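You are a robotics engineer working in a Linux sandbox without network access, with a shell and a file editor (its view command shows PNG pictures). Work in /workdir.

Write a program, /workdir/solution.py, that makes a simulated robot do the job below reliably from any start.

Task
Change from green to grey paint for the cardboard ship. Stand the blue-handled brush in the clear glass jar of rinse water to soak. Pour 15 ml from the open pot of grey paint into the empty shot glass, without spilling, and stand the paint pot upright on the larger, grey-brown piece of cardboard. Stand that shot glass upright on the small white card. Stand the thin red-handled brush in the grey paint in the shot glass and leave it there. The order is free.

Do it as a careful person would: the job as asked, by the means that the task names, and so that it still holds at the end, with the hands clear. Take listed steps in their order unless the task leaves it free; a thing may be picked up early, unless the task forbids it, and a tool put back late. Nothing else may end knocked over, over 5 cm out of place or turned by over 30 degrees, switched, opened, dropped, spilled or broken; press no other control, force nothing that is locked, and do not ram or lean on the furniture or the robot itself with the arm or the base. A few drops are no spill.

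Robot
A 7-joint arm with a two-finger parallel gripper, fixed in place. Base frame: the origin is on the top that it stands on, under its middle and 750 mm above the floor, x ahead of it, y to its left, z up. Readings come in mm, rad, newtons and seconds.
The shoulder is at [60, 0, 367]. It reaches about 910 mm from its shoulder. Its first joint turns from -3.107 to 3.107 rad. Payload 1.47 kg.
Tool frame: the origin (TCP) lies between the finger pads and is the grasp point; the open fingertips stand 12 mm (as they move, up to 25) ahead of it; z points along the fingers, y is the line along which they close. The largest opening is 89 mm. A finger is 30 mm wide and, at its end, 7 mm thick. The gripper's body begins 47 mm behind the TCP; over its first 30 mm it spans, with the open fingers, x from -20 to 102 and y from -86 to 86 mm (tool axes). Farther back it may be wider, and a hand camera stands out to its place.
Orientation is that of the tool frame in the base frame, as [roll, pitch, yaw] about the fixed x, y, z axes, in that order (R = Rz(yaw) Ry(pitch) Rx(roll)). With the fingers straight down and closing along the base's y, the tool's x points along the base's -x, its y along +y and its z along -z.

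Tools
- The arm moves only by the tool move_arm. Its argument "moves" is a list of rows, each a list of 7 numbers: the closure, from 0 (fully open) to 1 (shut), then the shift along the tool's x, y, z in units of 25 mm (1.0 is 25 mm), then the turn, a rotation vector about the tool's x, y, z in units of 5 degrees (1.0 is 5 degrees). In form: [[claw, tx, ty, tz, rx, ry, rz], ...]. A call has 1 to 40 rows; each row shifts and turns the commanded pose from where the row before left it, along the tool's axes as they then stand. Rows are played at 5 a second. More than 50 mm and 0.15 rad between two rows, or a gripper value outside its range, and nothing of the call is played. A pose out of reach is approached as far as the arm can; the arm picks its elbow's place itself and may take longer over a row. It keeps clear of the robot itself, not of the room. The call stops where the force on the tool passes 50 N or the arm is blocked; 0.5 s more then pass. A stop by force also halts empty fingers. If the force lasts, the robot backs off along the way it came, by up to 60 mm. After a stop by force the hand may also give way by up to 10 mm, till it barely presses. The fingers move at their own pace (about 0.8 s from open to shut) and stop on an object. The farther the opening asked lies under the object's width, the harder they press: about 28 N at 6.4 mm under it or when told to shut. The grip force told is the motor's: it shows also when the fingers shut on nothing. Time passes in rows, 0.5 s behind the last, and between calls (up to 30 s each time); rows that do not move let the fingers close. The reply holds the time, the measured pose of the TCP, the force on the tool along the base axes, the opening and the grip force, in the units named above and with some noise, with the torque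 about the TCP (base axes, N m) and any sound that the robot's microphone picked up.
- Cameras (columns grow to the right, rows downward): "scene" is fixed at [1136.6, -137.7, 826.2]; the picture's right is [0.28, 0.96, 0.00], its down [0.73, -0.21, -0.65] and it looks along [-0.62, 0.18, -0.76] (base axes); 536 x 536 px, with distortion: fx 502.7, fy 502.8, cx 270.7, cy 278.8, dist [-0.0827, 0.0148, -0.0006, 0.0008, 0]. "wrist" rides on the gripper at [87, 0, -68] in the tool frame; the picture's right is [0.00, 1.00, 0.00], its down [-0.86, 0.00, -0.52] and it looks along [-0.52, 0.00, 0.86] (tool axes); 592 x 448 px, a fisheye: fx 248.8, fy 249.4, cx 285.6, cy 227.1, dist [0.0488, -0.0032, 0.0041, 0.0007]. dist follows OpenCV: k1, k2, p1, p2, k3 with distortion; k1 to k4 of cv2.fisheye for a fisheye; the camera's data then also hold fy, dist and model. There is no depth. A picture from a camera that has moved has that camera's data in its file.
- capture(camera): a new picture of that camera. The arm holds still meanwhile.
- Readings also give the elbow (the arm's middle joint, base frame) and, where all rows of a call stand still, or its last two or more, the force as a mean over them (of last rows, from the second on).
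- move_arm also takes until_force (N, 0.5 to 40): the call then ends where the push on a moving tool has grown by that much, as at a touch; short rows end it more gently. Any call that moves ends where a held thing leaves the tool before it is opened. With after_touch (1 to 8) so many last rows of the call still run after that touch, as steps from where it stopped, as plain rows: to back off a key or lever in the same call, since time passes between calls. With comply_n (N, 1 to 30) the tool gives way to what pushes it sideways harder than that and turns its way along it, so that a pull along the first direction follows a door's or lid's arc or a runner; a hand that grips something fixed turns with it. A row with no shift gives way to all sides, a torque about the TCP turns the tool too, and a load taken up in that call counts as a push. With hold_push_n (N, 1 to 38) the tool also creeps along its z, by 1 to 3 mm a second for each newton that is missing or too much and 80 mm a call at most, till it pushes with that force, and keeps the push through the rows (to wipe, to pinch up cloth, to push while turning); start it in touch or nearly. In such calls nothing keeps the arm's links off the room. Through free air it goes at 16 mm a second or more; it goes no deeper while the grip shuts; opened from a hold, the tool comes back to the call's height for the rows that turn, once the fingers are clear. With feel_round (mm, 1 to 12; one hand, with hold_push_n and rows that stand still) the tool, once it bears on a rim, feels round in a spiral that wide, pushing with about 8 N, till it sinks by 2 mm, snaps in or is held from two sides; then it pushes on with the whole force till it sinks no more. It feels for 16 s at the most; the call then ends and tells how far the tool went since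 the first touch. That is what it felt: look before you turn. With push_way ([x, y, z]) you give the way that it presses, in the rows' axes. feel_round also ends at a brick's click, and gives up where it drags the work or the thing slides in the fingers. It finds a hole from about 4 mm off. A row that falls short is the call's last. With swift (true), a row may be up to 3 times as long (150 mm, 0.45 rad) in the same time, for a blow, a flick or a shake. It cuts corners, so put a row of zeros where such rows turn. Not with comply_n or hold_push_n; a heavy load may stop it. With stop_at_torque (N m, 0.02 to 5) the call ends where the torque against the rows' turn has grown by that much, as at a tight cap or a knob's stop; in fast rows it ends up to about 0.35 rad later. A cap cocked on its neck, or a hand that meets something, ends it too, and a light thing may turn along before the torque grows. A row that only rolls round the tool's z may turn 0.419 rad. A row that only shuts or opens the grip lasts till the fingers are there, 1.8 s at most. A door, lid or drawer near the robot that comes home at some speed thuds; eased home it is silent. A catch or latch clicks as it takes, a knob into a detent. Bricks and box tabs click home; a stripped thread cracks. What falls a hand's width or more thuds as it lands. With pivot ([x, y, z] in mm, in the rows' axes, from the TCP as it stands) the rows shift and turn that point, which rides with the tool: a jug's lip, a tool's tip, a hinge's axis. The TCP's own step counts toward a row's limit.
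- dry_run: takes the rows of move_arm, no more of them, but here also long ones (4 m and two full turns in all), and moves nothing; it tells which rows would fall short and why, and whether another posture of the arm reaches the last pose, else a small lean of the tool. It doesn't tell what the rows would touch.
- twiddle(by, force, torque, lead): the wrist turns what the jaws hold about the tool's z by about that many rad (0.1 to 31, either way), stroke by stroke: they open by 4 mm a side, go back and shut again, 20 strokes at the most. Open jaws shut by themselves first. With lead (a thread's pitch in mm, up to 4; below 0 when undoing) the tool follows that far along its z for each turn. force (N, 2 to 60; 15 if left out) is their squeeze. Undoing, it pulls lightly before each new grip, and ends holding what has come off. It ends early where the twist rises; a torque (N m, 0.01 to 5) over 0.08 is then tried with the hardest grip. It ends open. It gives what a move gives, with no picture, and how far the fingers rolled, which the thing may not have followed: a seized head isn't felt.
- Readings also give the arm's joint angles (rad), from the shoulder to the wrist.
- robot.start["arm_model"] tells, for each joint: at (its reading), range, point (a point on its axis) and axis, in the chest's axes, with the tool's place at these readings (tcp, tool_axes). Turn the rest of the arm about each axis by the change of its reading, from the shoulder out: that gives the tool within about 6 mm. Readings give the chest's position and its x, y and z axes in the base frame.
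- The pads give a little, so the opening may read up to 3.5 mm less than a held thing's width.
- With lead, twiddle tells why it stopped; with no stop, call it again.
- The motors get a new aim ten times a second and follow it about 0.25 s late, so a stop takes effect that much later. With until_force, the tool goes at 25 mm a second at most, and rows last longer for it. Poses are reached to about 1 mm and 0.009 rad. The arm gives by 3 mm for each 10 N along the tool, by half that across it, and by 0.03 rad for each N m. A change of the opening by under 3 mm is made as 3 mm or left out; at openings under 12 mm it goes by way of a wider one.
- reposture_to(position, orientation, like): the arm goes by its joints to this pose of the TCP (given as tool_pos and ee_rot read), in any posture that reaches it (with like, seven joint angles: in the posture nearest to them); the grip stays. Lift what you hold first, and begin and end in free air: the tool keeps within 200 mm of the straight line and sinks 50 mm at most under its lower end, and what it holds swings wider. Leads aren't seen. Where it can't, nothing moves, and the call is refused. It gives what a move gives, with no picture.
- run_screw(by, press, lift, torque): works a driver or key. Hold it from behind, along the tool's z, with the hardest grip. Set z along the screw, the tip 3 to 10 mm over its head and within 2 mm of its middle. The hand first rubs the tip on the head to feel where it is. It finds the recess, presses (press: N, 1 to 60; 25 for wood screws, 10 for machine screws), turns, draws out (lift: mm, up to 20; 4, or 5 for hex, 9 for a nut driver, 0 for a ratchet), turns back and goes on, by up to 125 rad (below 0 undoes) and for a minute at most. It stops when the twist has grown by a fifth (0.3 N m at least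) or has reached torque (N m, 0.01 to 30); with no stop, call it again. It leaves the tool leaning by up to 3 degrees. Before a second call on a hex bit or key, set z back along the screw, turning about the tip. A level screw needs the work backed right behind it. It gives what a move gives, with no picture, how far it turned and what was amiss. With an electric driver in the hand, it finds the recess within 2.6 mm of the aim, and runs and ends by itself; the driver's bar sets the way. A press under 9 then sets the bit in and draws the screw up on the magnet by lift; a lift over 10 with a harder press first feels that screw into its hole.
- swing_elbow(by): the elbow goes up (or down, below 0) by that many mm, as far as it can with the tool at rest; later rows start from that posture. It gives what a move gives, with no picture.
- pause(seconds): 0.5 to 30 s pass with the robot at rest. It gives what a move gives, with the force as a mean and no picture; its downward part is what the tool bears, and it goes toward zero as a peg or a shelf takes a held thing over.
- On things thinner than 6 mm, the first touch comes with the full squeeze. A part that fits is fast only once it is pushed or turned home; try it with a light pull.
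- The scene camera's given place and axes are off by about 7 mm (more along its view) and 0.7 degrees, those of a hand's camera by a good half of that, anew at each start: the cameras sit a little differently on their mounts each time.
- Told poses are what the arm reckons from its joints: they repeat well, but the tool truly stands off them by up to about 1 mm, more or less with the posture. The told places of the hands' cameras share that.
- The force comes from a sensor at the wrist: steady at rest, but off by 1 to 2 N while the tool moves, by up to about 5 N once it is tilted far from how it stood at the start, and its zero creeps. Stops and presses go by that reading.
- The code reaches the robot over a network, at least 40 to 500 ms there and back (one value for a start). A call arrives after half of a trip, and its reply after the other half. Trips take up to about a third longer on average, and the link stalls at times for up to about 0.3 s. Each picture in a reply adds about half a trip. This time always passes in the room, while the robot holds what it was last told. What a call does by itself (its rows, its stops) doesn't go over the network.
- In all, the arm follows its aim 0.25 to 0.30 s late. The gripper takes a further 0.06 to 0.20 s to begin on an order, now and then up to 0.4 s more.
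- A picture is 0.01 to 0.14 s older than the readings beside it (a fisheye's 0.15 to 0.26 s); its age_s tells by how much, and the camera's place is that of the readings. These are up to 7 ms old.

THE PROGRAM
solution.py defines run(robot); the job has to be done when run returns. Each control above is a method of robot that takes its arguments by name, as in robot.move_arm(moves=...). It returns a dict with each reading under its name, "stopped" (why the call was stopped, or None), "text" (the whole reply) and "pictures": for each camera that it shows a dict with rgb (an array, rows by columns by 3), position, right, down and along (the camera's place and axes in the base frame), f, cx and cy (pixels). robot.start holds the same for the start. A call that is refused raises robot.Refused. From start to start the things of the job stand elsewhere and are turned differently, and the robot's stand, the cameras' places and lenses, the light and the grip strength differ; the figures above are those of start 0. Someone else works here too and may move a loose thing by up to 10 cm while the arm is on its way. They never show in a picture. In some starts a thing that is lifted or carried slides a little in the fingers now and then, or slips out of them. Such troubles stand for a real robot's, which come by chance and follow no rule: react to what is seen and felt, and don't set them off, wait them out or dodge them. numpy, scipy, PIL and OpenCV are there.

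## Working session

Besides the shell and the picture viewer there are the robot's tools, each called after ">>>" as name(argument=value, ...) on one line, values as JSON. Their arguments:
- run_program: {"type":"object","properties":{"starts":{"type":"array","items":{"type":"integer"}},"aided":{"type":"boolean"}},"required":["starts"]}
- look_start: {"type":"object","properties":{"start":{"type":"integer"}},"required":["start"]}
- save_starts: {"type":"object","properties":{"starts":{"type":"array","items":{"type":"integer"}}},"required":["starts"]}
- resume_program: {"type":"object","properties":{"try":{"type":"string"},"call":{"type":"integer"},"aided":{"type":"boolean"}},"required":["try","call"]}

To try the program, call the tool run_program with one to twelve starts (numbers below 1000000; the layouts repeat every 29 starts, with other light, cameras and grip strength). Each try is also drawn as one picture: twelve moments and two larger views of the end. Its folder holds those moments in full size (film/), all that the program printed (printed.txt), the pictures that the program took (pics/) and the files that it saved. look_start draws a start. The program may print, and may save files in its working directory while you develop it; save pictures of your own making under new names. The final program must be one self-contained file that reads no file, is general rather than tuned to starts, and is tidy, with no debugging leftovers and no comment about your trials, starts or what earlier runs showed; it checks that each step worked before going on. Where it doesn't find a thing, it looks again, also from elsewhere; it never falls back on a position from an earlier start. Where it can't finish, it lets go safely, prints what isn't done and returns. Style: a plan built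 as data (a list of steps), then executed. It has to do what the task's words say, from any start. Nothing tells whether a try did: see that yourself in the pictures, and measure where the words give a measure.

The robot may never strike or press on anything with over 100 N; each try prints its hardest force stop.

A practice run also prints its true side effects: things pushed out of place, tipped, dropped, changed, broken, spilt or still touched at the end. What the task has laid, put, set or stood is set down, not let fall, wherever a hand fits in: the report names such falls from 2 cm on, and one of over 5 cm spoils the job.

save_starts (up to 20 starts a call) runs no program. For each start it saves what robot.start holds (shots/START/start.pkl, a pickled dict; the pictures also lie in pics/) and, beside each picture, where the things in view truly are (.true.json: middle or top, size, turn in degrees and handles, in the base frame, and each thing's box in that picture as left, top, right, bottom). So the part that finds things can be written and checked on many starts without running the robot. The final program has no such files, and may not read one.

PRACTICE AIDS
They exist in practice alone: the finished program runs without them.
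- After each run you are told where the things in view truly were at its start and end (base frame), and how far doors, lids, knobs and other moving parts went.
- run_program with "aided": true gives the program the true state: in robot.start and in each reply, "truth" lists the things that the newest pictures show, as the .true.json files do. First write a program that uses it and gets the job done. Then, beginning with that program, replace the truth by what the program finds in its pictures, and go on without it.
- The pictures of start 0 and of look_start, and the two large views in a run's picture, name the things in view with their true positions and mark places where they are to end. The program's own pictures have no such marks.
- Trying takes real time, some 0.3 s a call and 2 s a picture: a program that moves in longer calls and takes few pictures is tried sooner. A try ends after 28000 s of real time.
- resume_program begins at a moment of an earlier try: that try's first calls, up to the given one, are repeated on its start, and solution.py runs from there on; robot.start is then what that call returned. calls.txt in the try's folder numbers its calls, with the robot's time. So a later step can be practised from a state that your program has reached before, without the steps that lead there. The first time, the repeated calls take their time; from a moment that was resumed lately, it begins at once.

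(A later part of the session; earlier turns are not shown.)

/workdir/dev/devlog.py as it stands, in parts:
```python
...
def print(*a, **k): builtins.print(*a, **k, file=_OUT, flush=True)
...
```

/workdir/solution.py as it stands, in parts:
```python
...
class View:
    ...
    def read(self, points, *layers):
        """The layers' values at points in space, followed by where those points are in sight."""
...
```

```bash
cd /workdir; sed -n 830,1220p solution.py
```

```text
@dataclass
class Grip:
    """How a thing sits in the hand. A thing's own z runs from its foot (a brush's tip) to its top."""
    thing: object
    foot: np.ndarray    # in the tool frame
    axes: np.ndarray    # the thing's axes in the tool frame
    cost: float = 0.0

    def poses(self, foot, axes):
        """Tool poses that give the thing these poses."""
        frame = axes @ self.axes.T
        return foot - frame @ self.foot, frame

    def spheres(self):
        if isinstance(self.thing, Vessel):
            heights, radius = np.array([15.0, 35.0]), self.thing.radius + 4
        else:
            heights, radius = np.linspace(4, self.thing.length, 14), 8.0
        return np.c_[self.foot + heights[:, None] * self.axes[:, 2], np.full(len(heights), radius)]


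def make_grip(thing, pitch, height, ahead, cost, flipped=False):
    """The hand pitched down along the thing's x, with the TCP at a height on its axis or short of it."""
    axes = (facing(0, pitch * DEG) @ spun(np.pi * flipped)).T
    return Grip(thing, axes @ (ahead, 0, -height), axes, cost)


def grips(thing):
    """The grips that suit a thing."""
    if thing is POT:
        return [make_grip(thing, pitch, 30, 0, abs(pitch - 45) * 0.6) for pitch in (38, 45, 52, 59)]
    if thing is GLASS:
        return [make_grip(thing, pitch, height, ahead, 0.6 * (height - 31) + 1.2 * ahead + 0.1 * abs(pitch - 50))
                for pitch in (38, 44, 52, 62) for height, ahead in ((31, 0), (40, 0), (45, 6), (48, 11))]
    choice = []
    for pitch, flipped, cost in ((0, False, 0), (12, False, 24), (22, False, 44), (33, False, 90), (0, True, 30)):
        s, c = np.sin(pitch * DEG), np.cos(pitch * DEG)
        ahead = fingertip(0) * c + PAD * s - thing.radius
        for pinch in thing.pinches:
            height = pinch + fingertip(0) * s - PAD * c * (pitch > 0)
            choice.append(make_grip(thing, pitch, height, ahead, cost + 0.016 * (pinch - thing.pinches[0]) ** 2, flipped))
    return choice


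def hand_spheres(width):
    """Spheres (x, y, z, radius) around the hand, in the tool frame; the first eight are the pads."""
    tip, half = fingertip(width), width / 2
    pads = [(x, s * (half + 4.5), tip - z, 8) for x in (-8, 8) for z in (7, 22) for s in (1, -1)]
    sides = [(0, half + 11, tip - 44, 17), (0, half + 27, tip - 64, 19), (0, 0.4 * half + 50, -72, 18),
             (0, 28, -68, 23), (0, 22, -105, 32), (0, 16, -140, 38), (94, 7, -76, 23)]
    middle = [(-47, 0, -86, 21), (-47, 0, -110, 21), (55, 0, -100, 25), (0, 0, -185, 44), (0, 0, -230, 44), (0, 0, -275, 46)]
    return np.array(pads + [(x, s * y, z, r) for x, y, z, r in sides for s in (1, -1)] + middle)


def spun(angles):
    return turn(np.asarray(angles, float)[..., None] * UP)


def leaning(towards, lean):
    return turn(np.asarray(lean, float)[..., None] * level(towards + np.pi / 2))


def sequence(*poses):
    """Stacks the poses of many candidate ways: places (ways, poses, 3) and frames (ways, poses, 3, 3)."""
    places, frames = zip(*poses)
    return np.stack(places, 1), np.stack(frames, 1)


def only(ways):
    """The poses of a single way."""
    return list(zip(ways[0][0], ways[1][0]))


def pick_ways(grip, place, choices):
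    """Straight in along the fingers, or slanting inwards near the robot's own foot.

    A choice is the hand's heading for a vessel, and its roll for a brush."""
    thing, foot, axes = grip.thing, place.centre, spun(choices[:, 0])
    if isinstance(thing, Brush):
        foot = at(foot + thing.length / 2 * level(place.heading), thing.radius)
        axes = spun(place.heading + np.pi) @ turn([0, np.pi / 2, 0]) @ axes
    p, frame = grip.poses(foot, axes)
    back = -120 * frame[:, :, 2] + np.maximum(240 - span(p), 0)[:, None] * level(bearing(p))
    return sequence(*[(p + share * back, frame) for share in (1, 2 / 3, 1 / 3, 0)])


def place_ways(grip, place, choices):
    """From where the spot is in sight, over it and down. A choice is a heading and an offset from the spot."""
    heading = choices[:, 0]
    p, frame = grip.poses(place.centre + choices[:, 1:] @ np.eye(2, 3), spun(heading))
    return sequence((p - 90 * level(heading) + 130 * UP, frame), (p + 70 * UP, frame), (p + 25 * UP, frame), (p, frame))


def pour_pose(grip, glass, heading, tilt):
    """The pot's lip just past the middle of the glass, as low as the pot's side and the fingertips let it come."""
    s, c = np.sin(tilt), np.cos(tilt)
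    bulge, overlap = POT.radius - LIP, GLASS.radius + PAST
    side = min((overlap + bulge * c) * c / max(s, 0.01), POT.top * c + 4 * (1 - s)) + bulge * s + 6
    corner = ((PAD, 0, fingertip(2 * POT.radius)) - grip.foot) @ grip.axes - (LIP, 0, POT.top)
    rise, axes = max(side, corner @ (s, 0, -c) + 2.5), spun(heading) @ turn([0, tilt, 0])
    lip = glass.centre + (GLASS.top + rise) * UP + PAST * level(heading)
    return grip.poses(lip - axes @ (LIP, 0, POT.top), axes)


def pour_ways(grip, glass, choices):
    heading = choices[:, 0]
    p, frame = pour_pose(grip, glass, heading, 0.0)
    return sequence((p - 70 * level(heading) + 40 * UP, frame),
                    *[pour_pose(grip, glass, heading, tilt * DEG) for tilt in (0, 30, 50, 70, 90)])


def aimed(frame, sight, target, height):
    """The tool's places from which the camera, at a height over the target, has it in a direction of the tool frame."""
    way = (frame @ np.asarray(sight)[..., None])[..., 0]
    return target + way * (height / way[:, 2])[:, None] - frame @ MOUNT


def stand_ways(grip, vessel, place, choices):
    """From where the vessel is in sight, over it, tip first down to the floor, over towards the rim, and away.

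    A choice is a heading, the way to lean, and the side of the fingers on which the vessel is seen."""
    heading, towards, side = choices.T
    depth, inward = vessel.top - vessel.floor, -level(towards)
    floor = place.centre + vessel.floor * UP
    steep = leaning(towards, STEEP) @ spun(heading)
    entry = floor + 0.5 * depth * np.tan(STEEP) * inward
    over = entry + (depth + 25) * UP
    lean, below = (STEEP, 1.2) if grip.axes[0, 2] > 0 else (55 * DEG, 0.0)
    p, frame = grip.poses(over, leaning(heading, lean) @ spun(heading))
    sight = side[:, None] * (0, 0.65, 0) + (-below, 0, 1)
    lookout = aimed(frame, sight, place.centre, (p + frame @ MOUNT)[:, 2] + 15), frame
    out, gap = vessel.floor_radius - grip.thing.margin, vessel.mouth - grip.thing.margin - 1
    p, frame = grip.poses(floor + out * inward, leaning(towards, np.arctan2(out + gap, depth)) @ spun(heading))
    return sequence(lookout, grip.poses(over, steep), grip.poses(entry, steep), (p, frame), (p - 70 * frame[:, :, 2], frame))


def clearances(chain, tree, p, frame, q, spheres):
    """For each pose, the least gap between the obstacles and the spheres or the forearm."""
    joints = chain.forward(q)[2]
    arm = np.stack([joints[:, 5] + share * (joints[:, 3] - joints[:, 5]) for share in (0, 0.25, 0.5)], 1)
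    centres = np.concatenate([p[:, None] + spheres[:, :3] @ np.swapaxes(frame, 1, 2), arm], 1)
    radii = np.r_[spheres[:, 3], 62, 52, 52]
    gaps = tree.query(centres, distance_upper_bound=115)[0] - radii
    over = centres[:, 8:, 2] - radii[8:]
    return np.minimum(gaps.min(1), 2 * over.min(1))


def strain(chain, q, miss):
    """The cost of postures that are stretched, folded or twisted."""
    spare = REACH - np.linalg.norm(chain.forward(q)[2][:, 5] - SHOULDER, axis=1)
    excess = np.maximum(np.abs(q) - (3.0, 2.0, 0.2, 2.5, 2.0, 2.4, 2.7), 0)
    return (UNREACHED * (miss > 1) + 300 * (spare < 2) + 0.12 * np.maximum(18 - spare, 0) ** 2
            + excess @ (0, 0, 15, 25, 20, 20, 25) + 300 * np.maximum(q[:, 3] - 3.04, 0))


def crowding(gap, wanted=30):
    return 0.04 * np.maximum(wanted - gap, 0) ** 2 + 12 * np.maximum(6 - gap, 0)


@dataclass
class Way:
    cost: float
    choice: np.ndarray
    start: tuple        # the pose in which it begins
    q: np.ndarray       # and the posture


class Planner:
    """Chooses grips and ways that the arm can reach and that keep clear of things."""

    def __init__(self, arm, desk):
        self.arm, self.chain, self.desk = arm, arm.chain, desk
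        self.failed = []    # where ways began that did not work

    def best(self, ways, choices, costs, tree, width, load=None):
        """The cheapest of the candidate ways, each tried with the wrist bent either way."""
        places, frames, choices, costs = (np.concatenate([value, value]) for value in (*ways, choices, costs))
        q = self.chain.seed(places[:, 0], frames[:, 0], np.repeat((1, -1), len(costs) // 2))
        spheres, postures, worst, gap = hand_spheres(width), [], 0, np.inf
        for p, frame in zip(np.swapaxes(places, 0, 1), np.swapaxes(frames, 0, 1)):
            q, miss = self.chain.solve(p, frame, q, 14 if postures else 30)
            worst = np.maximum(worst, strain(self.chain, q, miss))
            carried = spheres if postures or not load else np.vstack([spheres, load.spheres()])
            gap = np.minimum(gap, clearances(self.chain, tree, p, frame, q, carried))
            postures.append(q)
        swing = np.abs(np.diff(postures, axis=0)).max((0, 2))
        total = (costs + worst + crowding(gap) + 20 * np.maximum(swing - 0.7, 0)
                 + 0.7 * np.abs(postures[0] - self.arm.q)[:, 4:].sum(1))
        for start in self.failed:
            total += 15 * (np.linalg.norm(places[:, 0] - start, axis=1) < 30)
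        k = np.argmin(total)
        return Way(total[k], choices[k:k + 1], (places[k, 0], frames[k, 0]), postures[0][k])

    @staticmethod
    def headings(place, step):
        return bearing(place.centre) + np.arange(-(150 // step), 150 // step + 1) * step * DEG

    @staticmethod
    def slant(place, headings):
        return 2 * (headings - bearing(place.centre)) ** 2

    def pick(self, grip):
        thing = grip.thing
        place = self.desk.places[thing]
        if isinstance(thing, Vessel):
            choices = self.headings(place, 7)[:, None]
            costs = self.slant(place, choices[:, 0])
        else:
            choices = np.array([[0], [5], [-5], [10], [-10]]) * DEG
            costs = 0.6 * (choices[:, 0] / DEG) ** 2 + 70 * self.treads_on_sheet(grip, place)
        return self.best(pick_ways(grip, place, choices), choices, costs, self.desk.obstacles(thing), thing.gape)

    def treads_on_sheet(self, grip, place):
        """Whether a finger would come down on a sheet that lies beside the brush."""
        p, frame = only(pick_ways(grip, place, np.zeros((1, 1))))[-1]
        half = grip.thing.gape / 2 + 7
        tips = p + combinations((-PAD, 0, PAD), (-half, half), (fingertip(0),)) @ frame.T
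        return any(outside(sheet, self.desk.places[sheet], tips).min() < 4 for sheet in (CARD, CARDBOARD))

    def place(self, grip, place, sheet=None):
        """On a sheet, the vessel may stand off the middle as long as it stays well inside."""
        shifts = np.zeros((1, 2))
        if sheet:
            room = np.array([sheet.length, sheet.width]) / 2 - 27
            shifts = (combinations((-1, -0.5, 0, 0.5, 1), (-1, 0, 1)) * room) @ spun(place.heading)[:2, :2].T
        headings = self.headings(place, 10)
        choices = np.c_[np.repeat(headings, len(shifts)), np.tile(shifts, (len(headings), 1))]
        costs = self.slant(place, choices[:, 0]) + 0.7 * np.hypot(choices[:, 1], choices[:, 2])
        tree = self.desk.obstacles(grip.thing)
        costs += 3 * crowding(tree.query(place.centre + choices[:, 1:] @ np.eye(2, 3) + 10 * UP)[0] - grip.thing.radius, 20)
        return self.best(place_ways(grip, place, choices), choices, costs, tree, grip.thing.gape)

    def pour(self, grip, glass):
        choices = self.headings(glass, 7)[:, None]
        return self.best(pour_ways(grip, glass, choices), choices, self.slant(glass, choices[:, 0]),
                         self.desk.obstacles(POT, GLASS), 2 * POT.radius)

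    def stand(self, grip, vessel):
        """The brush is to lean away from whatever the hand has yet to get at."""
        brush, place = grip.thing, self.desk.places[vessel]
        choices = combinations(self.headings(place, 20), bearing(place.centre) + np.arange(0, 360, 30) * DEG, (1, -1))
        costs = self.slant(place, choices[:, 0])
        handles = [np.linspace(*resting(brush, vessel, place, towards), 8)[4:] for towards in choices[:, 1]]
        costs += crowding(self.desk.obstacles(brush, vessel).query(handles)[0].min(1), 45)
        for other in (RED, BLUE, GLASS, JAR):
            if other not in (brush, vessel) and not self.desk.standing:
                apart = np.linalg.norm((handles - self.desk.places[other].centre)[..., :2], axis=-1).min(1)
                costs += 0.15 * np.maximum(220 - apart, 0)
        return self.best(stand_ways(grip, vessel, place, choices), choices, costs, self.desk.obstacles(brush), RELEASE, grip)

    def viewpoint(self, centre, grip):
        """A pose from which the camera has the place in the free part of its picture."""
        choices = combinations(self.headings(Sighting(centre, 0.0, 1.0), 30), np.array([50, 65, 80]) * DEG, (250, 310, 370))
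        heading, pitch, height = choices.T
        frame, sight = facing(heading, pitch), (-0.2, 0, 1)
        if grip and isinstance(grip.thing, Vessel):
            frame = spun(heading) @ grip.axes.T
        elif grip:
            frame, sight = facing(heading, pitch / 2), (-0.7, 0.6, 1)
        p = aimed(frame, sight, centre, height)
        costs = 2 * (heading - bearing(centre)) ** 2 + 0.05 * height + 10 * (1 + frame[:, 2] @ unit(np.array(sight)))
        return self.best(sequence((p, frame), (p - 30 * UP, frame)), choices, costs,
                         self.desk.obstacles(*([grip.thing] if grip else [])), OPENING, grip)

    def way_out(self, grip):
        """The nearest place at the hand's height from which it can rise without its load meeting anything overhead."""
        shifts, spheres = offsets((30, 30, 0), (3, 3, 0)), np.vstack([hand_spheres(self.arm.width), grip.spheres()])
        ways = np.concatenate([np.linspace(0.25, 1, 4)[:, None, None] * shifts,
                               shifts + np.arange(20, 121, 20)[:, None, None] * UP])
        centres = self.arm.p + ways[:, :, None] + spheres[:, :3] @ self.arm.frame.T
        gaps = (self.desk.obstacles(grip.thing).query(centres)[0] - spheres[:, 3]).min(2)
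        return self.arm.p + shifts[np.argmin(crowding(gaps, 12).sum(0) + 0.5 * np.linalg.norm(shifts, axis=1))]

    def route(self, way, grip):
        """Postures that lead up, no higher than is needed, and those that lead across and down to the start of a way."""
        arm, chain = self.arm, self.chain
        spheres = np.vstack([hand_spheres(arm.width)] + ([grip.spheres()] if grip else []))
        tree = self.desk.obstacles(*([grip.thing] if grip else []))
        upright = grip.axes[:, 2] if grip and isinstance(grip.thing, Vessel) else None
        heights = np.arange(100, 501, 40)
        poses = np.array([arm.p, way.start[0]]), np.array([arm.frame, way.start[1]])
        ladder = [np.array([arm.q, way.q])]
        for height in heights:
            raised = np.c_[poses[0][:, :2], np.maximum(poses[0][:, 2], height)]
            ladder.append(chain.solve(raised, poses[1], ladder[-1], 8)[0])
        ups, downs = np.swapaxes(ladder, 0, 1)
        best, least = None, np.inf
        for k, band in enumerate(chain.bands(ups[1:], downs[1:], upright)):
            q = np.linspace(band[:-1], band[1:], 3, endpoint=False).reshape(-1, 7)
            p, frames, _, _ = chain.forward(q)
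            lowest = (p[:, None, 2] + frames[:, 2] @ spheres[:, :3].T - spheres[:, 3]).min()
            tilt = 0 if upright is None else np.arccos(min(1, (frames @ upright)[:, 2].min())) / DEG
            cost = (crowding(clearances(chain, tree, p, frames, q, spheres).min() - 15, 40) + 0.03 * heights[k]
                    + 0.5 * max(JAR.top + 10 - lowest, 0) + 0.2 * tilt ** 2 + 200 * max(q[:, 3].max() - 2.85, 0))
            if cost < least:
                best, least = (ups[:k + 2], np.vstack([band, downs[k::-1]])), cost
        return best

    def grip(self, thing, *uses):
        """The grip that serves best for picking the thing up and for all that follows, and its cost."""
        rated = sorted(((grip.cost + self.pick(grip).cost, grip) for grip in grips(thing)), key=lambda pair: pair[0])
        best, least = None, np.inf
        for cost, grip in rated:
            for use in uses:
                cost += use(grip).cost if cost < least else 0
            if cost < least:
                best, least = grip, cost
        return best, least

    def pouring_place(self, pot_grip):
        """Where the glass is, if it can be poured into there, or else a free spot on the bare desk."""
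        here = self.desk.places[GLASS]
        staying = self.pour(pot_grip, here).cost
        if staying < 20:
            return here
        spots = self.desk.grid[::3, ::3][ndimage.binary_erosion(self.desk.top, iterations=9)[::3, ::3]]
        spots = spots[(span(spots) > 380) & (span(spots) < 700) & (np.abs(bearing(spots) - bearing(self.desk.centre)) < 45 * DEG)]
        room = np.minimum.reduce([self.desk.obstacles(GLASS).query(spots + 10 * UP)[0] - 20]
                                 + [outside(sheet, self.desk.places[sheet], spots) + 25 for sheet in (CARD, CARDBOARD)])
        costs = 10 + 0.015 * np.linalg.norm(spots - here.centre, axis=1) + crowding(room - 20)
        promise, glass_grip, rated = np.minimum(room, 110) - 3 * costs, grips(GLASS)[4], [(staying, here)]
        for _ in range(12):
            k = np.argmax(promise)
            promise[np.linalg.norm(spots - spots[k], axis=1) < 45] = -np.inf
            spot = Sighting(spots[k], 0.0, 1.0)
            rated.append((costs[k] + self.pour(pot_grip, spot).cost + self.place(glass_grip, spot).cost, spot))
        return min(rated, key=lambda pair: pair[0])[1]


def resting(brush, vessel, place, towards, share=1.0):
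    """The two ends of a brush that leans in a vessel, by a share of the most that it can."""
    out = (vessel.floor_radius + vessel.mouth - 6) * share
    rim = place.centre + vessel.top * UP + (vessel.mouth - 3) * level(towards)
    tip = rim - out * level(towards) - (vessel.top - vessel.floor) * UP
    return tip, tip + brush.length * unit(rim - tip)


# ---------------------------------------------------------------- how a thing sits in the hand

def seat_vessel(view, grip):
    """The grip with the vessel shifted to where the picture shows its rim."""
    thing = grip.thing
    shade = np.log(cv2.GaussianBlur(view.rgb.mean(2), (0, 0), 0.8) + 25) * (1 if thing is POT else -1)
    radii = np.array([16.35, 17.75, 19.15] if thing is POT else [16.2, 17.8, 18.6, 19.4, 21.0])
    rings = radii[:, None, None] * level(np.arange(0, 360, 8) * DEG) @ grip.axes.T
    top, shift = grip.foot + thing.top * grip.axes[:, 2], np.zeros(3)
    for steps, counts in (((0.9, 0.8, 0.9), (26, 1, 26)), ((0.3, 0.3, 0.3), (4, 2, 4))):
        shifts = shift + offsets(steps, counts)
        values = view.read(view.p + (top + shifts[:, None, None] + rings) @ view.frame.T, shade)[0]
        line = values[:, 1:-1].max(1)
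        score = np.clip(np.minimum(line - values[:, 0], line - values[:, -1]), 0, 0.4).mean(1)
        shift = shifts[np.argmax(score - 0.001 * np.linalg.norm(shifts, axis=1))]
    return replace(grip, foot=grip.foot + shift * (1, 0, 1)), score.max()


def seat_brush(view, grip):
    """The grip with the brush slid and turned to where the picture shows the two ends of its handle."""
    thing, axis = grip.thing, grip.axes[:, 2]
    pinch, near, best = -grip.foot[0] / axis[0], np.array([1.0, 3.0, 6.0]), np.zeros(4)
    colour = cv2.blur(np.clip(handle_hue(thing, view), 0, 1), (3, 1))

    def tint(along):
        points = (feet + aside[:, None] * (0, 1, 0))[:, None] + along[:, None] * (turns @ axis)[:, None]
        return view.read(view.p + points @ view.frame.T, colour)[0].mean(1)

    for steps, counts in (((2, 2, 1, 0.8), (32, 12, 5, 1)), ((0.7, 0.7, 0.5, 0.4), (3, 3, 2, 1))):
        choices = best + offsets(steps, counts)
        slide, swing, skew, aside = choices.T
        turns = turn(np.c_[0 * swing, swing, skew] * DEG)
        feet = grip.foot + pinch * axis - (pinch + slide)[:, None] * (turns @ axis)
        ends = tint(thing.head + near) - tint(thing.head - near) + tint(thing.length - near) - tint(thing.length + near)
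        score = ends + tint(np.linspace(thing.head + 10, thing.length - 10, 8))
        k = np.argmax(score - np.abs(choices) @ (0.002, 0.008, 0.008, 0))
        best = choices[k]
    return replace(grip, foot=feet[k], axes=turns[k] @ grip.axes), score[k] / 10


def stands_in(view, brush, vessel, place):
    """Whether the picture shows the brush's handle rising from the vessel."""
    choices = combinations(np.arange(0, 360, 3) * DEG, (0.8, 0.9, 0.95, 1.0, 1.05, 1.1))
    lines = np.array([np.linspace(*resting(brush, vessel, place, *choice), 30)[12:28] for choice in choices])
    tint, seen = view.read(lines, cv2.dilate(ramp(handle_hue(brush, view), 0.45, 0.7), disc(2)))
    score = (tint * seen).sum(1) / np.maximum(seen.sum(1), 8)
    return score.max() > 0.82


# ---------------------------------------------------------------- the steps

def shifted(thing, before, after):
    """How far the farthest part of a thing has come."""
    distance = np.linalg.norm((after.centre - before.centre)[:2])
```

```bash
cd /workdir; sed -n 1220,1620p solution.py
```

```text
    distance = np.linalg.norm((after.centre - before.centre)[:2])
    if isinstance(thing, Vessel):
        return distance
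    folds = 2 if isinstance(thing, Sheet) else 1
    return distance + thing.length / 2 * abs(wrap(folds * (after.heading - before.heading))) / folds


def dip(peak, hold):
    """The pot's tilts, row by row: from its rest briskly to near the peak, slowly up to it, and back after the hold."""
    return np.r_[np.linspace(REST, peak - 12, 2 + int((peak - 12 - REST) / 5))[1:], peak - np.arange(10, -1, -2),
                 [peak] * round(5 * hold), np.linspace(peak, REST, 2 + int((peak - REST) / 6))[1:]]


class Job:
    """The steps of the job. Each raises Trouble where it did not work, and may then be run again."""

    def __init__(self, robot):
        self.arm, self.desk, self.planner, self.way = Arm(robot), None, None, None
        self.grip = self.first_grip = None      # how the load sits now, and how it was taken
        self.firm = True                        # whether it was last seen near where it was taken
        self.surveys, self.poured, self.tilt = 0, 0.0, FIRST_TILT

    # ------------------------------------------------------------ looking

    def survey(self):
        """Looks over the whole desk, each time from other places."""
        self.arm.open_to(OPENING)
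        self.surveys += 1
        return survey(self.arm, (0, 9, -9)[(self.surveys - 1) % 3] * DEG)

    def find_things(self):
        views, heading = self.survey()
        self.desk = Desk(views, heading)
        self.planner = Planner(self.arm, self.desk)
        for thing in THINGS:
            self.desk.note(thing, find(thing, views, Sighting(polar(430, heading, 0), 0.0, 0.0), 520, 2.0, self.desk.may_hold))
        self.desk.prune()
        for thing in THINGS:
            if self.desk.places[thing].score < SURE:
                self.search(thing)

    def look(self):
        """Takes a picture, and learns from it of free room and of how the load sits in the hand."""
        view = self.arm.look()
        self.desk.carve(view)
        if self.grip:
            self.need_load()
            grip, score = (seat_vessel if isinstance(self.grip.thing, Vessel) else seat_brush)(view, self.first_grip)
            self.grip = grip if score > 0.1 else self.grip
            self.firm = score > 0.1 and np.linalg.norm(grip.foot - self.first_grip.foot) < grip.thing.play
        return view

    def spot(self, thing, views, half=115, slack=0):
        """Notes where the pictures show the thing, if farther than slack from its known place; tells whether they do."""
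        known = self.desk.places[thing]
        place = find(thing, views, known, half, 1.5 if half < 200 else 2.0, self.desk.may_hold)
        shift = shifted(thing, known, place)
        if place.score >= SURE and (shift >= slack or known.score < SURE):
            self.desk.note(thing, place)
        return place.score >= SURE or (known.score >= SURE and shift < 7 and place.score >= SURE / 2)

    def search(self, thing):
        """Looks for a thing from above, from one side after another, and with an empty hand all over the desk."""
        centre, views = self.desk.places[thing].centre, []
        for aside in (0, 90, -90):
            self.travel(self.planner.viewpoint(centre + aside * level(bearing(centre) + np.pi / 2), self.grip))
            views.append(self.look())
            if self.spot(thing, views, 280 if isinstance(thing, Brush) else 130):
                return
        if not self.grip:
            self.travel(self.planner.viewpoint(self.desk.centre + 130 * UP, None))
            if self.spot(thing, self.survey()[0], 700):
                return
        raise Trouble(f"the {thing.name} is not in sight")

    # ------------------------------------------------------------ moving, taking and leaving things

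    def travel(self, way):
        if way.cost >= UNREACHED:
            raise Setback("the place is out of the arm's reach")
        self.way = way
        rise, onward = self.planner.route(way, self.grip)
        if self.grip and isinstance(self.grip.thing, Vessel):
            self.arm.attempt([self.arm.chain.pose(rise[-1])], step=GENTLE)
            self.need_load()
            rise = rise[:0]
        self.arm.travel(np.vstack([rise, onward]), way.start)

    def come_to(self, thing, plan, slack=0):
        """Goes to the start of a planned way and looks; plans anew until the thing is where the plan has it."""
        for _ in range(4):
            way = plan()
            if way.cost >= UNREACHED:
                self.search(thing)
                way = plan()
            before = self.desk.places[thing]
            self.travel(way)
            if not self.spot(thing, [self.look()], slack=slack):
                self.search(thing)
            elif shifted(thing, before, self.desk.places[thing]) < 20:
                return way
        raise Trouble(f"the {thing.name} is not where the hand expects it")

    def holds(self, thing):
        return self.grip is not None and self.grip.thing is thing

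    def loaded(self):
        """Whether the opening fits the thing that the hand should hold."""
        return abs(self.arm.width - 2 * self.grip.thing.radius) < 3.5

    def need_load(self):
        if not self.loaded():
            raise Trouble(f"the {self.grip.thing.name} is not in the hand")

    def need_firm(self):
        if not self.firm:
            raise Trouble(f"the {self.grip.thing.name} has slid in the fingers")

    def take(self, thing, *uses):
        """Picks a thing up, with a grip that suits what is to be done with it."""
        if self.holds(thing):
            return
        if self.grip:
            self.put_back()
        arm, places, grip = self.arm, self.desk.places, None

        def plan():
            nonlocal grip
            grip = self.planner.grip(thing, *uses)[0]
            return self.planner.pick(grip)

        arm.open_to(thing.gape)
        if places[thing].score < SURE:
            self.search(thing)
            arm.open_to(thing.gape)
        way = self.come_to(thing, plan)
        poses = only(pick_ways(grip, places[thing], way.choice))
        p, frame = poses[-1]
        if isinstance(thing, Vessel):
            before = places[thing]
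            arm.go(p - 60 * frame[:, 2], step=25)
            if not self.spot(thing, [self.look()], slack=5) or places[thing] is not before:
                arm.follow(poses[:1])
                raise Trouble(f"the {thing.name} has moved")
            arm.go(p, step=15, until_force=8)
        else:
            arm.follow(poses[:-1] + [(p + 8 * UP, frame)], step=30, until_force=8)
            arm.touch(p - 6 * UP, 5)
            sink = (thing.gape / 2 - thing.radius) * abs(frame[2, 1])
            arm.attempt([(at(p, min(arm.p[2] - sink, p[2] + 2) - 0.7), frame)])
        arm.open_to(0)
        self.grip, self.first_grip, self.firm = grip, grip, True
        if not self.loaded():
            self.let_go(thing.gape)
            arm.follow(poses[:1], step=25)
            raise Trouble(f"the fingers did not close on the {thing.name}")
        arm.go(arm.aim[0] + 25 * UP, step=GENTLE)
        self.look()
        self.need_firm()
        if isinstance(thing, Brush):
            arm.attempt([(self.planner.way_out(self.grip), frame)], step=15)
            self.need_load()

    def let_go(self, opening):
        self.arm.open_to(opening)
        self.grip = None

    def lower(self, p, frame):
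        """Lowers the load until it meets what is under it, about at the pose, lets it go and backs away."""
        arm, grip = self.arm, self.grip
        arm.go(p + 18 * UP, frame, step=20)
        if not (arm.touch(p - 15 * UP, 3) and self.loaded()):
            raise Trouble(f"the {grip.thing.name} did not come to rest")
        if isinstance(grip.thing, Vessel):
            self.desk.note(grip.thing, Sighting(arm.p + arm.frame @ grip.foot, 0.0, 1.0))
        self.let_go(grip.thing.gape)
        arm.go(arm.p - 120 * frame[:, 2], step=25)

    def set_down(self, spot, way):
        """Stands the vessel in the hand on a spot, from the start of a way there, and sees where it stands."""
        vessel = self.grip.thing
        _, over, _, down = only(place_ways(self.grip, spot, way.choice))
        self.arm.go(*over, step=25)
        self.lower(*down)
        view = self.look()
        if not self.spot(vessel, [view]):
            self.search(vessel)
        return view

    def put_back(self):
        """Returns the load to where it was taken from."""
        thing = self.grip.thing
        grip = self.grip if isinstance(thing, Vessel) else self.first_grip
        way = self.planner.pick(grip)
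        self.travel(way)
        p, frame = only(pick_ways(grip, self.desk.places[thing], way.choice))[-1]
        self.arm.go(p + 60 * UP, step=25)
        self.lower(p, frame)

    # ------------------------------------------------------------ the steps of the plan

    def ready_glass(self):
        """Moves the shot glass to a free spot if it cannot well be poured into where it stands."""
        spot = self.planner.pouring_place(grips(POT)[1])
        if spot is not self.desk.places[GLASS] or self.holds(GLASS):
            self.take(GLASS, lambda grip: self.planner.place(grip, spot))
            way = self.planner.place(self.grip, spot)
            self.travel(way)
            self.look()
            self.set_down(spot, way)

    def gauge(self):
        """Sees how much paint is in the glass under the pot's lip."""
        before, view = self.desk.places[GLASS], self.look()
        if not self.spot(GLASS, [view], 20) or shifted(GLASS, before, self.desk.places[GLASS]) > 8:
            raise Trouble("the shot glass has moved")
        height, score = paint_level(view, self.desk.places[GLASS].centre)
        if score > 0.13:
            self.poured = millilitres(height)
        elif self.poured > 6:
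            raise Trouble("the paint in the shot glass is not in sight")
        return self.poured

    def pour(self, amount):
        """Tips the pot again and again, each time farther and for less long, and gauges the paint in between."""
        arm, places = self.arm, self.desk.places
        self.ready_glass()
        self.tilt = max(self.tilt - 7, FIRST_TILT)
        self.take(POT, lambda grip: self.planner.pour(grip, places[GLASS]),
                  lambda grip: self.planner.place(grip, places[CARDBOARD], CARDBOARD))
        heading = self.come_to(GLASS, lambda: self.planner.pour(self.grip, places[GLASS])).choice[0, 0]

        def tilted(angles):
            return [pour_pose(self.grip, places[GLASS], heading, angle * DEG) for angle in angles]

        arm.follow(tilted([0]), step=25)
        try:
            arm.follow(tilted(np.linspace(0, REST, 8)))
            while (missing := amount - self.gauge()) > DOSES[0, 0]:
                self.need_firm()
                hold, step, lead = (np.interp(missing, DOSES[:, 0], column) for column in DOSES.T[1:])
                self.tilt += step
                beyond = max(self.tilt + lead - STEEPEST, 0)
                if beyond > 20:
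                    raise Trouble("no more paint comes from the pot")
                arm.follow(tilted(dip(self.tilt + lead - beyond, hold + 0.15 * beyond)))
        finally:
            now = np.arccos(min(1, arm.frame[2] @ self.grip.axes[:, 2])) / DEG
            arm.attempt(tilted(np.linspace(now, 0, 2 + int(now / 6))[1:]))

    def stands_on(self, vessel, sheet):
        return outside(sheet, self.desk.places[sheet], self.desk.places[vessel].centre) < -vessel.radius

    def need_on(self, vessel, sheet):
        if not self.stands_on(vessel, sheet):
            raise Trouble(f"the {vessel.name} does not stand well on the {sheet.name}")

    def stand_on(self, vessel, sheet):
        """Stands the vessel on the sheet, unless it is there already."""
        places = self.desk.places

        def plan(grip):
            return self.planner.place(grip, places[sheet], sheet)

        if self.holds(vessel) or not self.stands_on(vessel, sheet):
            self.take(vessel, plan)
            way = self.come_to(sheet, lambda: plan(self.grip))
            view = self.set_down(Sighting(at(places[sheet].centre, sheet.top), 0.0, 1.0), way)
            if not self.spot(sheet, [view], slack=12):
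                self.search(sheet)
        self.need_on(vessel, sheet)

    def stand_in(self, brush, vessel, sheet=None):
        """Stands the brush in the vessel, which has to be on the sheet if one is named."""
        arm, places = self.arm, self.desk.places
        if sheet:
            self.stand_on(vessel, sheet)
        self.take(brush, lambda grip: self.planner.stand(grip, vessel))
        way = self.come_to(vessel, lambda: self.planner.stand(self.grip, vessel), slack=7)
        if sheet:
            self.need_on(vessel, sheet)

        def poses():
            return only(stand_ways(self.grip, vessel, places[vessel], way.choice))[1:]

        self.need_firm()
        arm.go(*poses()[0], step=25)
        self.look()
        self.need_firm()
        over, inside, leant, away = poses()
        touched = (arm.attempt([over, (inside[0] + 20 * UP, inside[1])], step=12, until_force=3)
                   and arm.touch(inside[0] - 14 * UP, 2.5))
        early = arm.p[2] - inside[0][2]
        if not (touched and self.loaded()):
            self.firm = False
            arm.follow([over], step=15)
            raise Trouble(f"the {brush.name} did not meet the floor of the {vessel.name}")
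        lift = (early + 2) * UP
        arm.follow([(inside[0] + lift, inside[1]), (leant[0] + lift, leant[1])], swing=0.05)
        arm.touch(leant[0] + lift - 6 * UP, 2)
        self.let_go(RELEASE)
        self.desk.stand(brush, resting(brush, vessel, places[vessel], way.choice[0, 1]))
        arm.go(away[0] + lift, step=20)
        self.need_standing(brush, vessel, way.choice[0, 1])

    def need_standing(self, brush, vessel, towards):
        """Looks whether the brush rises from the vessel, and in doubt also from both sides of it."""
        place = self.desk.places[vessel]
        for aside in (0, 90, -90):
            if aside:
                self.travel(self.planner.viewpoint(place.centre + vessel.top * UP + aside * level(towards + np.pi / 2), None))
            if stands_in(self.look(), brush, vessel, place):
                return
        self.desk.lose(brush, place.centre)
        raise Trouble(f"the {brush.name} does not stand in the {vessel.name}")

    def withdraw(self):
        """Takes the hand up and clear of everything."""
        self.travel(self.planner.viewpoint(polar(480, bearing(self.arm.p), 150), None))

    # ------------------------------------------------------------ trying, and giving up

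    def recover(self):
        """After trouble: notes a load that is gone, and puts down one that has slid far."""
        if self.way:
            self.planner.failed.append(self.way.start[0])
        if self.grip:
            self.arm.open_to(0)
            if not self.loaded():
                self.desk.lose(self.grip.thing, self.arm.p)
                self.grip = None
            elif not self.firm:
                self.put_back()

    def carry_out(self, action, *arguments):
        """Tries a step until it has worked; tells whether it has."""
        failures = 0
        while failures < ATTEMPTS:
            try:
                if failures:
                    self.recover()
                action(self, *arguments)
                return True
            except (Trouble, self.arm.robot.Refused) as trouble:
                print(f"  {trouble}")
                failures += ATTEMPTS // 2 if isinstance(trouble, Setback) else 1
        return False

    def give_up(self):
        """Puts down what the hand holds."""
        self.recover()
        if self.grip:
            self.put_back()

    def let_down(self):
        """Lowers what the hand still holds, right where it is, and lets it go once it rests."""
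        arm = self.arm
        if not arm.touch(at(arm.p, 0), 3):
            raise Setback("there is nothing to put the load on")
        self.let_go(OPENING)
        arm.attempt([(arm.p - 100 * arm.frame[:, 2], arm.frame)], step=25)


@dataclass(frozen=True)
class Step:
    label: str
    action: object
    arguments: tuple = ()
    needs: tuple = ()       # the steps that have to be done before it


FINDING = Step("find the things on the desk", Job.find_things)
POURING = Step("pour 15 ml of grey paint into the shot glass", Job.pour, (15.0,), (FINDING,))
SERVING = Step("stand the shot glass on the white card", Job.stand_on, (GLASS, CARD), (POURING,))
PLAN = [
    FINDING,
    POURING,
    Step("stand the paint pot on the cardboard", Job.stand_on, (POT, CARDBOARD), (POURING,)),
    SERVING,
    Step("stand the blue brush in the rinse jar", Job.stand_in, (BLUE, JAR), (FINDING,)),
    Step("stand the red brush in the shot glass", Job.stand_in, (RED, GLASS, CARD), (SERVING,)),
    Step("take the hand away", Job.withdraw, (), (FINDING,)),
]


def run(robot):
    job, done = Job(robot), []
    for step in PLAN:
        if all(need in done for need in step.needs):
            print(step.label)
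            if job.carry_out(step.action, *step.arguments):
                done.append(step)
            elif not job.carry_out(Job.give_up):
                job.carry_out(Job.let_down)
                break
    for step in PLAN:
        if step not in done:
            print(f"NOT DONE: {step.label}")
    print(f"About {job.poured:.1f} ml of grey paint were poured.")
```

```bash
cd /workdir; ls runs/041_start1001 runs/041_start1001/pics runs/041_start1001/film | head -120; cat runs/041_start1001/printed.txt; cat runs/041_start1003/printed.txt; ls dev | head -100; cat dev/mklib.sh
```

```text
runs/041_start1001:
calls.txt
film
film.png
pics
printed.txt
solution.py

runs/041_start1001/film:
00_0s.png
01_17s.png
02_36s.png
03_56s.png
04_103s.png
05_124s.png
06_161s.png
07_196s.png
08_233s.png
09_277s.png
10_325s.png
11_377s.png

runs/041_start1001/pics:
000_scene.json
000_scene.png
000_wrist.json
000_wrist.png
005_wrist.json
005_wrist.png
008_wrist.json
008_wrist.png
012_wrist.json
012_wrist.png
016_wrist.json
016_wrist.png
019_wrist.json
019_wrist.png
024_wrist.json
024_wrist.png
028_wrist.json
028_wrist.png
032_wrist.json
032_wrist.png
035_wrist.json
035_wrist.png
039_wrist.json
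039_wrist.png
043_wrist.json
043_wrist.png
047_wrist.json
047_wrist.png
051_wrist.json
051_wrist.png
059_wrist.json
059_wrist.png
062_wrist.json
062_wrist.png
067_wrist.json
067_wrist.png
072_wrist.json
072_wrist.png
076_wrist.json
076_wrist.png
079_wrist.json
079_wrist.png
082_wrist.json
082_wrist.png
085_wrist.json
085_wrist.png
087_wrist.json
087_wrist.png
090_wrist.json
090_wrist.png
096_wrist.json
096_wrist.png
103_wrist.json
103_wrist.png
108_wrist.json
108_wrist.png
110_wrist.json
110_wrist.png
115_wrist.json
115_wrist.png
119_wrist.json
119_wrist.png
126_wrist.json
126_wrist.png
131_wrist.json
131_wrist.png
143_wrist.json
143_wrist.png
146_wrist.json
146_wrist.png
153_wrist.json
153_wrist.png
160_wrist.json
160_wrist.png
162_wrist.json
162_wrist.png
170_wrist.json
170_wrist.png
177_wrist.json
177_wrist.png
183_wrist.json
183_wrist.png
193_wrist.json
193_wrist.png
195_wrist.json
195_wrist.png
203_wrist.json
203_wrist.png
find the things on the desk
pour 15 ml of grey paint into the shot glass
stand the paint pot on the cardboard
stand the shot glass on the white card
stand the blue brush in the rinse jar
  the fingers did not close on the blue brush
stand the red brush in the shot glass
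take the hand away
About 15.3 ml of grey paint were poured.
find the things on the desk
pour 15 ml of grey paint into the shot glass
stand the paint pot on the cardboard
stand the shot glass on the white card
stand the blue brush in the rinse jar
  the fingers did not close on the blue brush
stand the red brush in the shot glass
take the hand away
About 14.3 ml of grey paint were poured.
base0.py
cal.pkl
cam.py
data.py
deskdir.py
devlog.py
final_a.py
head.py
kin.py
lib0.py
mk.sh
mklib.sh
mont.py
p0.txt
p1.txt
parts
parts_v026
parts_v033
r_cal.py
r_dip.py
r_dry.py
r_near.py
r_survey.py
show.py
sub.py
survey_run.py
t9.py
t_after.py
t_bslide.py
t_cal.py
t_carve.py
t_crop.py
t_desk.py
t_find.py
t_fing.py
t_hand.py
t_last_gauge.py
t_lat.py
t_map.py
t_near.py
t_nom.py
t_plan.py
t_plan2.py
t_reach.py
t_red.py
t_reg.py
t_seat.py
t_seat125.py
t_seatb.py
t_sheet2.py
t_sheetstat.py
t_ship.py
t_ship2.py
t_ship3.py
t_stands.py
t_trace.py
t_unroll.py
t_v.py
t_v2.py
t_v3.py
t_vol.py
t_vol2.py
t_vol3.py
t_vol4.py
t_wood.py
x_release.py
cd /workdir; cat dev/head.py dev/parts/*.py > dev/lib0.py
```

```bash
cd /workdir; python3 - <<'E'
import ast,re
src=open('solution.py').read()
t=ast.parse(src)
names=set()
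for n in ast.walk(t):
    if isinstance(n,(ast.FunctionDef,ast.ClassDef)): names.add(n.name)
    if isinstance(n,(ast.Import,ast.ImportFrom)):
        for a in n.names: names.add((a.asname or a.name))
for n in t.body:
    if isinstance(n,ast.Assign):
        for x in ast.walk(n.targets[0]):
            if isinstance(x,ast.Name): names.add(x.id)
for k in sorted(names):
    if len(re.findall(r'\b'+k+r'\b',src))<2: print('unused',k)
E
```

```text
unused optimize
```

```bash
cd /workdir; sed -n 125,165p runs/041_start1001/calls.txt | cut -c1-220; echo; grep -n . runs/041_start1003/calls.txt | sed -n 120,175p | cut -c1-200; cat dev/mont.py
```

```text
125 281.5 s capture
126 283.3 s move_arm
127 286.0 s reposture_to
128 288.4 s reposture_to
129 290.7 s reposture_to
130 291.7 s move_arm
131 291.9 s capture
132 296.2 s move_arm
133 296.5 s capture
134 302.3 s move_arm
135 306.4 s move_arm
136 308.4 s move_arm
137 309.9 s move_arm
138 311.7 s move_arm
139 313.3 s move_arm
140 313.5 s capture
141 315.4 s move_arm
142 319.9 s reposture_to
143 323.3 s reposture_to
144 324.7 s reposture_to
145 325.7 s move_arm
146 326.0 s capture
147 331.7 s move_arm
148 334.0 s move_arm
149 334.9 s move_arm
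150 336.8 s move_arm
151 338.3 s move_arm
152 338.6 s capture
153 340.5 s move_arm
154 343.6 s reposture_to
155 345.0 s reposture_to
156 348.9 s move_arm
157 351.3 s reposture_to
158 352.6 s reposture_to
159 353.6 s move_arm
160 353.9 s capture
161 356.8 s move_arm
162 357.0 s capture
163 360.4 s move_arm
164 364.2 s move_arm
165 366.6 s move_arm

120:120 270.3 s move_arm
121:121 272.2 s move_arm
122:122 273.5 s move_arm
123:123 276.9 s reposture_to
124:124 277.9 s move_arm
125:125 278.2 s capture
126:126 282.9 s reposture_to
127:127 284.0 s move_arm
128:128 284.3 s capture
129:129 290.1 s move_arm
130:130 292.7 s move_arm
131:131 293.7 s move_arm
132:132 295.7 s move_arm
133:133 297.3 s move_arm
134:134 297.6 s capture
135:135 299.5 s move_arm
136:136 302.3 s reposture_to
137:137 303.7 s reposture_to
138:138 305.9 s reposture_to
139:139 307.9 s reposture_to
140:140 310.2 s reposture_to
141:141 311.7 s reposture_to
142:142 312.8 s move_arm
143:143 313.1 s capture
144:144 317.0 s move_arm
145:145 317.3 s capture
146:146 322.4 s move_arm
147:147 326.2 s move_arm
148:148 328.3 s move_arm
149:149 330.1 s move_arm
150:150 331.9 s move_arm
151:151 333.6 s move_arm
152:152 333.9 s capture
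153:153 335.9 s move_arm
154:154 342.6 s reposture_to
155:155 344.7 s reposture_to
156:156 345.7 s move_arm
157:157 346.0 s capture
158:158 351.8 s move_arm
159:159 354.2 s move_arm
160:160 355.3 s move_arm
161:161 357.2 s move_arm
162:162 358.9 s move_arm
163:163 359.2 s capture
164:164 361.3 s move_arm
165:165 364.1 s reposture_to
166:166 368.0 s reposture_to
167:167 369.1 s reposture_to
168:168 370.2 s move_arm
169:169 370.5 s capture
170:170 373.7 s move_arm
171:171 374.1 s capture
172:172 377.5 s move_arm
173:173 381.5 s move_arm
174:174 384.1 s move_arm
175:175 385.9 s move_arm
import cv2, numpy as np, sys
def mont(files, cols, out, scale=1.0, labels=None):
    ims=[cv2.imread(f) if isinstance(f,str) else f for f in files]
    ims=[cv2.resize(i,None,fx=scale,fy=scale,interpolation=cv2.INTER_CUBIC if scale>1 else cv2.INTER_AREA) if scale!=1 else i.copy() for i in ims]
    h=max(i.shape[0] for i in ims); w=max(i.shape[1] for i in ims)
    rows=(len(ims)+cols-1)//cols
    M=np.zeros((rows*h,cols*w,3),np.uint8)
    for k,i in enumerate(ims):
        if labels is not None: cv2.putText(i,str(labels[k]),(5,20),0,0.6,(0,0,255),2)
        M[k//cols*h:k//cols*h+i.shape[0],k%cols*w:k%cols*w+i.shape[1]]=i
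    cv2.imwrite(out,M)
def grid(im,half,res):
    im=im[...,::-1].copy()
    for t in range(-half,half+1,5):
        k=int((t+half)/res); L=12 if t%10==0 else 6
        cv2.line(im,(k,im.shape[0]),(k,im.shape[0]-L),(0,0,255),1); cv2.line(im,(0,k),(L,k),(0,0,255),1)
    return im
```

View /workdir/runs/041_start1001/film.png

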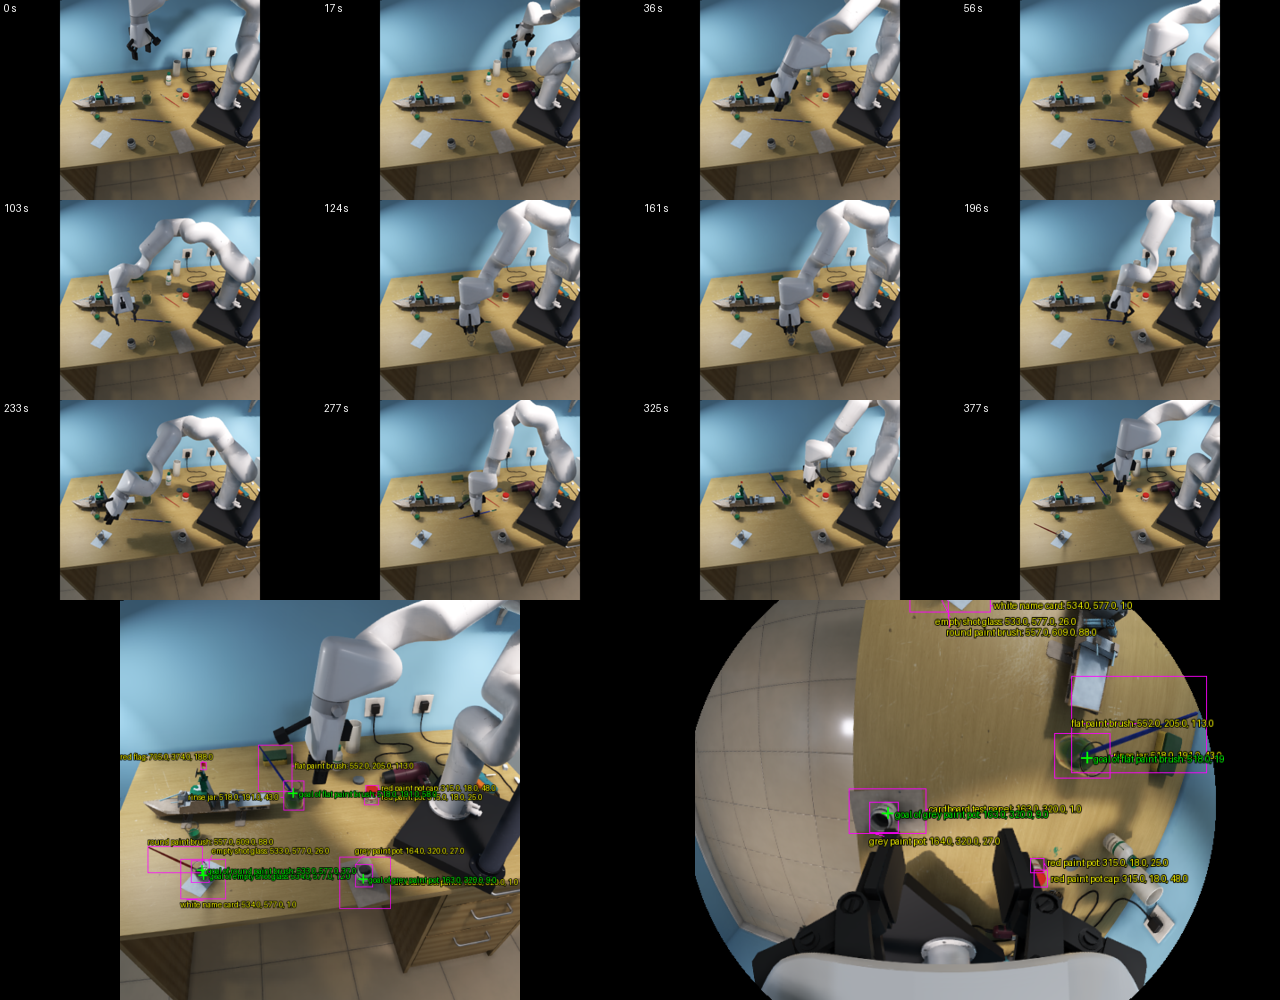

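```bash
cd /workdir; for s in 1001 1003; do echo $s; grep capture runs/041_start$s/calls.txt | tr '\n' ';'; echo; ls runs/041_start$s/pics/*wrist.png | xargs -n1 basename | tr '\n' ' '; echo; done; sed -n 100,126p runs/041_start1001/calls.txt | tr '\n' ';'; echo;  sed -n 95,135p runs/041_start1003/calls.txt | tr '\n' ';'
```

```text
1001
4 6.2 s capture;7 10.3 s capture;10 14.4 s capture;13 17.6 s capture;16 21.1 s capture;20 28.1 s capture;23 32.9 s capture;26 36.1 s capture;29 39.3 s capture;32 44.0 s capture;35 48.6 s capture;39 53.3 s capture;42 56.8 s capture;48 103.2 s capture;50 105.2 s capture;54 112.8 s capture;58 119.7 s capture;61 124.7 s capture;63 132.2 s capture;65 140.2 s capture;67 148.1 s capture;69 155.0 s capture;71 161.5 s capture;76 170.7 s capture;82 183.9 s capture;86 197.7 s capture;88 199.7 s capture;92 207.3 s capture;96 215.1 s capture;102 229.8 s capture;106 241.6 s capture;116 262.6 s capture;119 268.9 s capture;125 281.5 s capture;131 291.9 s capture;133 296.5 s capture;140 313.5 s capture;146 326.0 s capture;152 338.6 s capture;160 353.9 s capture;162 357.0 s capture;169 371.7 s capture;
000_wrist.png 005_wrist.png 008_wrist.png 012_wrist.png 016_wrist.png 019_wrist.png 024_wrist.png 028_wrist.png 032_wrist.png 035_wrist.png 039_wrist.png 043_wrist.png 047_wrist.png 051_wrist.png 059_wrist.png 062_wrist.png 067_wrist.png 072_wrist.png 076_wrist.png 079_wrist.png 082_wrist.png 085_wrist.png 087_wrist.png 090_wrist.png 096_wrist.png 103_wrist.png 108_wrist.png 110_wrist.png 115_wrist.png 119_wrist.png 126_wrist.png 131_wrist.png 143_wrist.png 146_wrist.png 153_wrist.png 160_wrist.png 162_wrist.png 170_wrist.png 177_wrist.png 183_wrist.png 193_wrist.png 195_wrist.png 203_wrist.png 
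1003
5 7.4 s capture;8 10.8 s capture;11 14.4 s capture;14 18.0 s capture;17 21.6 s capture;20 24.9 s capture;23 28.5 s capture;26 33.9 s capture;29 37.5 s capture;32 40.8 s capture;35 44.2 s capture;39 49.3 s capture;42 53.1 s capture;47 96.4 s capture;49 98.4 s capture;53 106.4 s capture;60 119.2 s capture;63 124.4 s capture;65 132.2 s capture;67 140.3 s capture;69 148.3 s capture;71 155.2 s capture;73 161.8 s capture;81 177.0 s capture;87 190.8 s capture;93 212.8 s capture;95 214.8 s capture;99 222.3 s capture;103 231.4 s capture;109 245.0 s capture;115 257.4 s capture;125 278.2 s capture;128 284.3 s capture;134 297.6 s capture;143 313.1 s capture;145 317.3 s capture;152 333.9 s capture;157 346.0 s capture;163 359.2 s capture;169 370.5 s capture;171 374.1 s capture;178 390.2 s capture;
000_wrist.png 006_wrist.png 009_wrist.png 013_wrist.png 016_wrist.png 020_wrist.png 023_wrist.png 027_wrist.png 031_wrist.png 034_wrist.png 038_wrist.png 041_wrist.png 046_wrist.png 050_wrist.png 057_wrist.png 060_wrist.png 065_wrist.png 074_wrist.png 078_wrist.png 081_wrist.png 084_wrist.png 087_wrist.png 089_wrist.png 092_wrist.png 101_wrist.png 108_wrist.png 116_wrist.png 118_wrist.png 123_wrist.png 127_wrist.png 134_wrist.png 141_wrist.png 153_wrist.png 156_wrist.png 163_wrist.png 173_wrist.png 175_wrist.png 183_wrist.png 189_wrist.png 195_wrist.png 202_wrist.png 204_wrist.png 212_wrist.png 
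100 227.6 s move_arm;101 229.5 s move_arm;102 229.8 s capture;103 233.3 s move_arm;104 240.4 s reposture_to;105 241.4 s move_arm;106 241.6 s capture;107 247.3 s move_arm;108 249.8 s move_arm;109 250.9 s move_arm;110 252.6 s move_arm;111 254.4 s move_arm;112 256.2 s move_arm;113 257.4 s move_arm;114 261.3 s reposture_to;115 262.3 s move_arm;116 262.6 s capture;117 267.6 s reposture_to;118 268.6 s move_arm;119 268.9 s capture;120 274.6 s move_arm;121 276.9 s move_arm;122 277.9 s move_arm;123 279.6 s move_arm;124 281.2 s move_arm;125 281.5 s capture;126 283.3 s move_arm;
95 214.8 s capture;96 218.5 s move_arm;97 220.3 s move_arm;98 222.0 s move_arm;99 222.3 s capture;100 227.7 s move_arm;101 230.1 s reposture_to;102 231.2 s move_arm;103 231.4 s capture;104 235.5 s move_arm;105 237.1 s move_arm;106 241.0 s move_arm;107 242.6 s move_arm;108 244.7 s move_arm;109 245.0 s capture;110 248.9 s move_arm;111 252.4 s reposture_to;112 254.1 s reposture_to;113 256.1 s reposture_to;114 257.1 s move_arm;115 257.4 s capture;116 263.2 s move_arm;117 265.6 s move_arm;118 266.7 s move_arm;119 268.6 s move_arm;120 270.3 s move_arm;121 272.2 s move_arm;122 273.5 s move_arm;123 276.9 s reposture_to;124 277.9 s move_arm;125 278.2 s capture;126 282.9 s reposture_to;127 284.0 s move_arm;128 284.3 s capture;129 290.1 s move_arm;130 292.7 s move_arm;131 293.7 s move_arm;132 295.7 s move_arm;133 297.3 s move_arm;134 297.6 s capture;135 299.5 s move_arm;
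```

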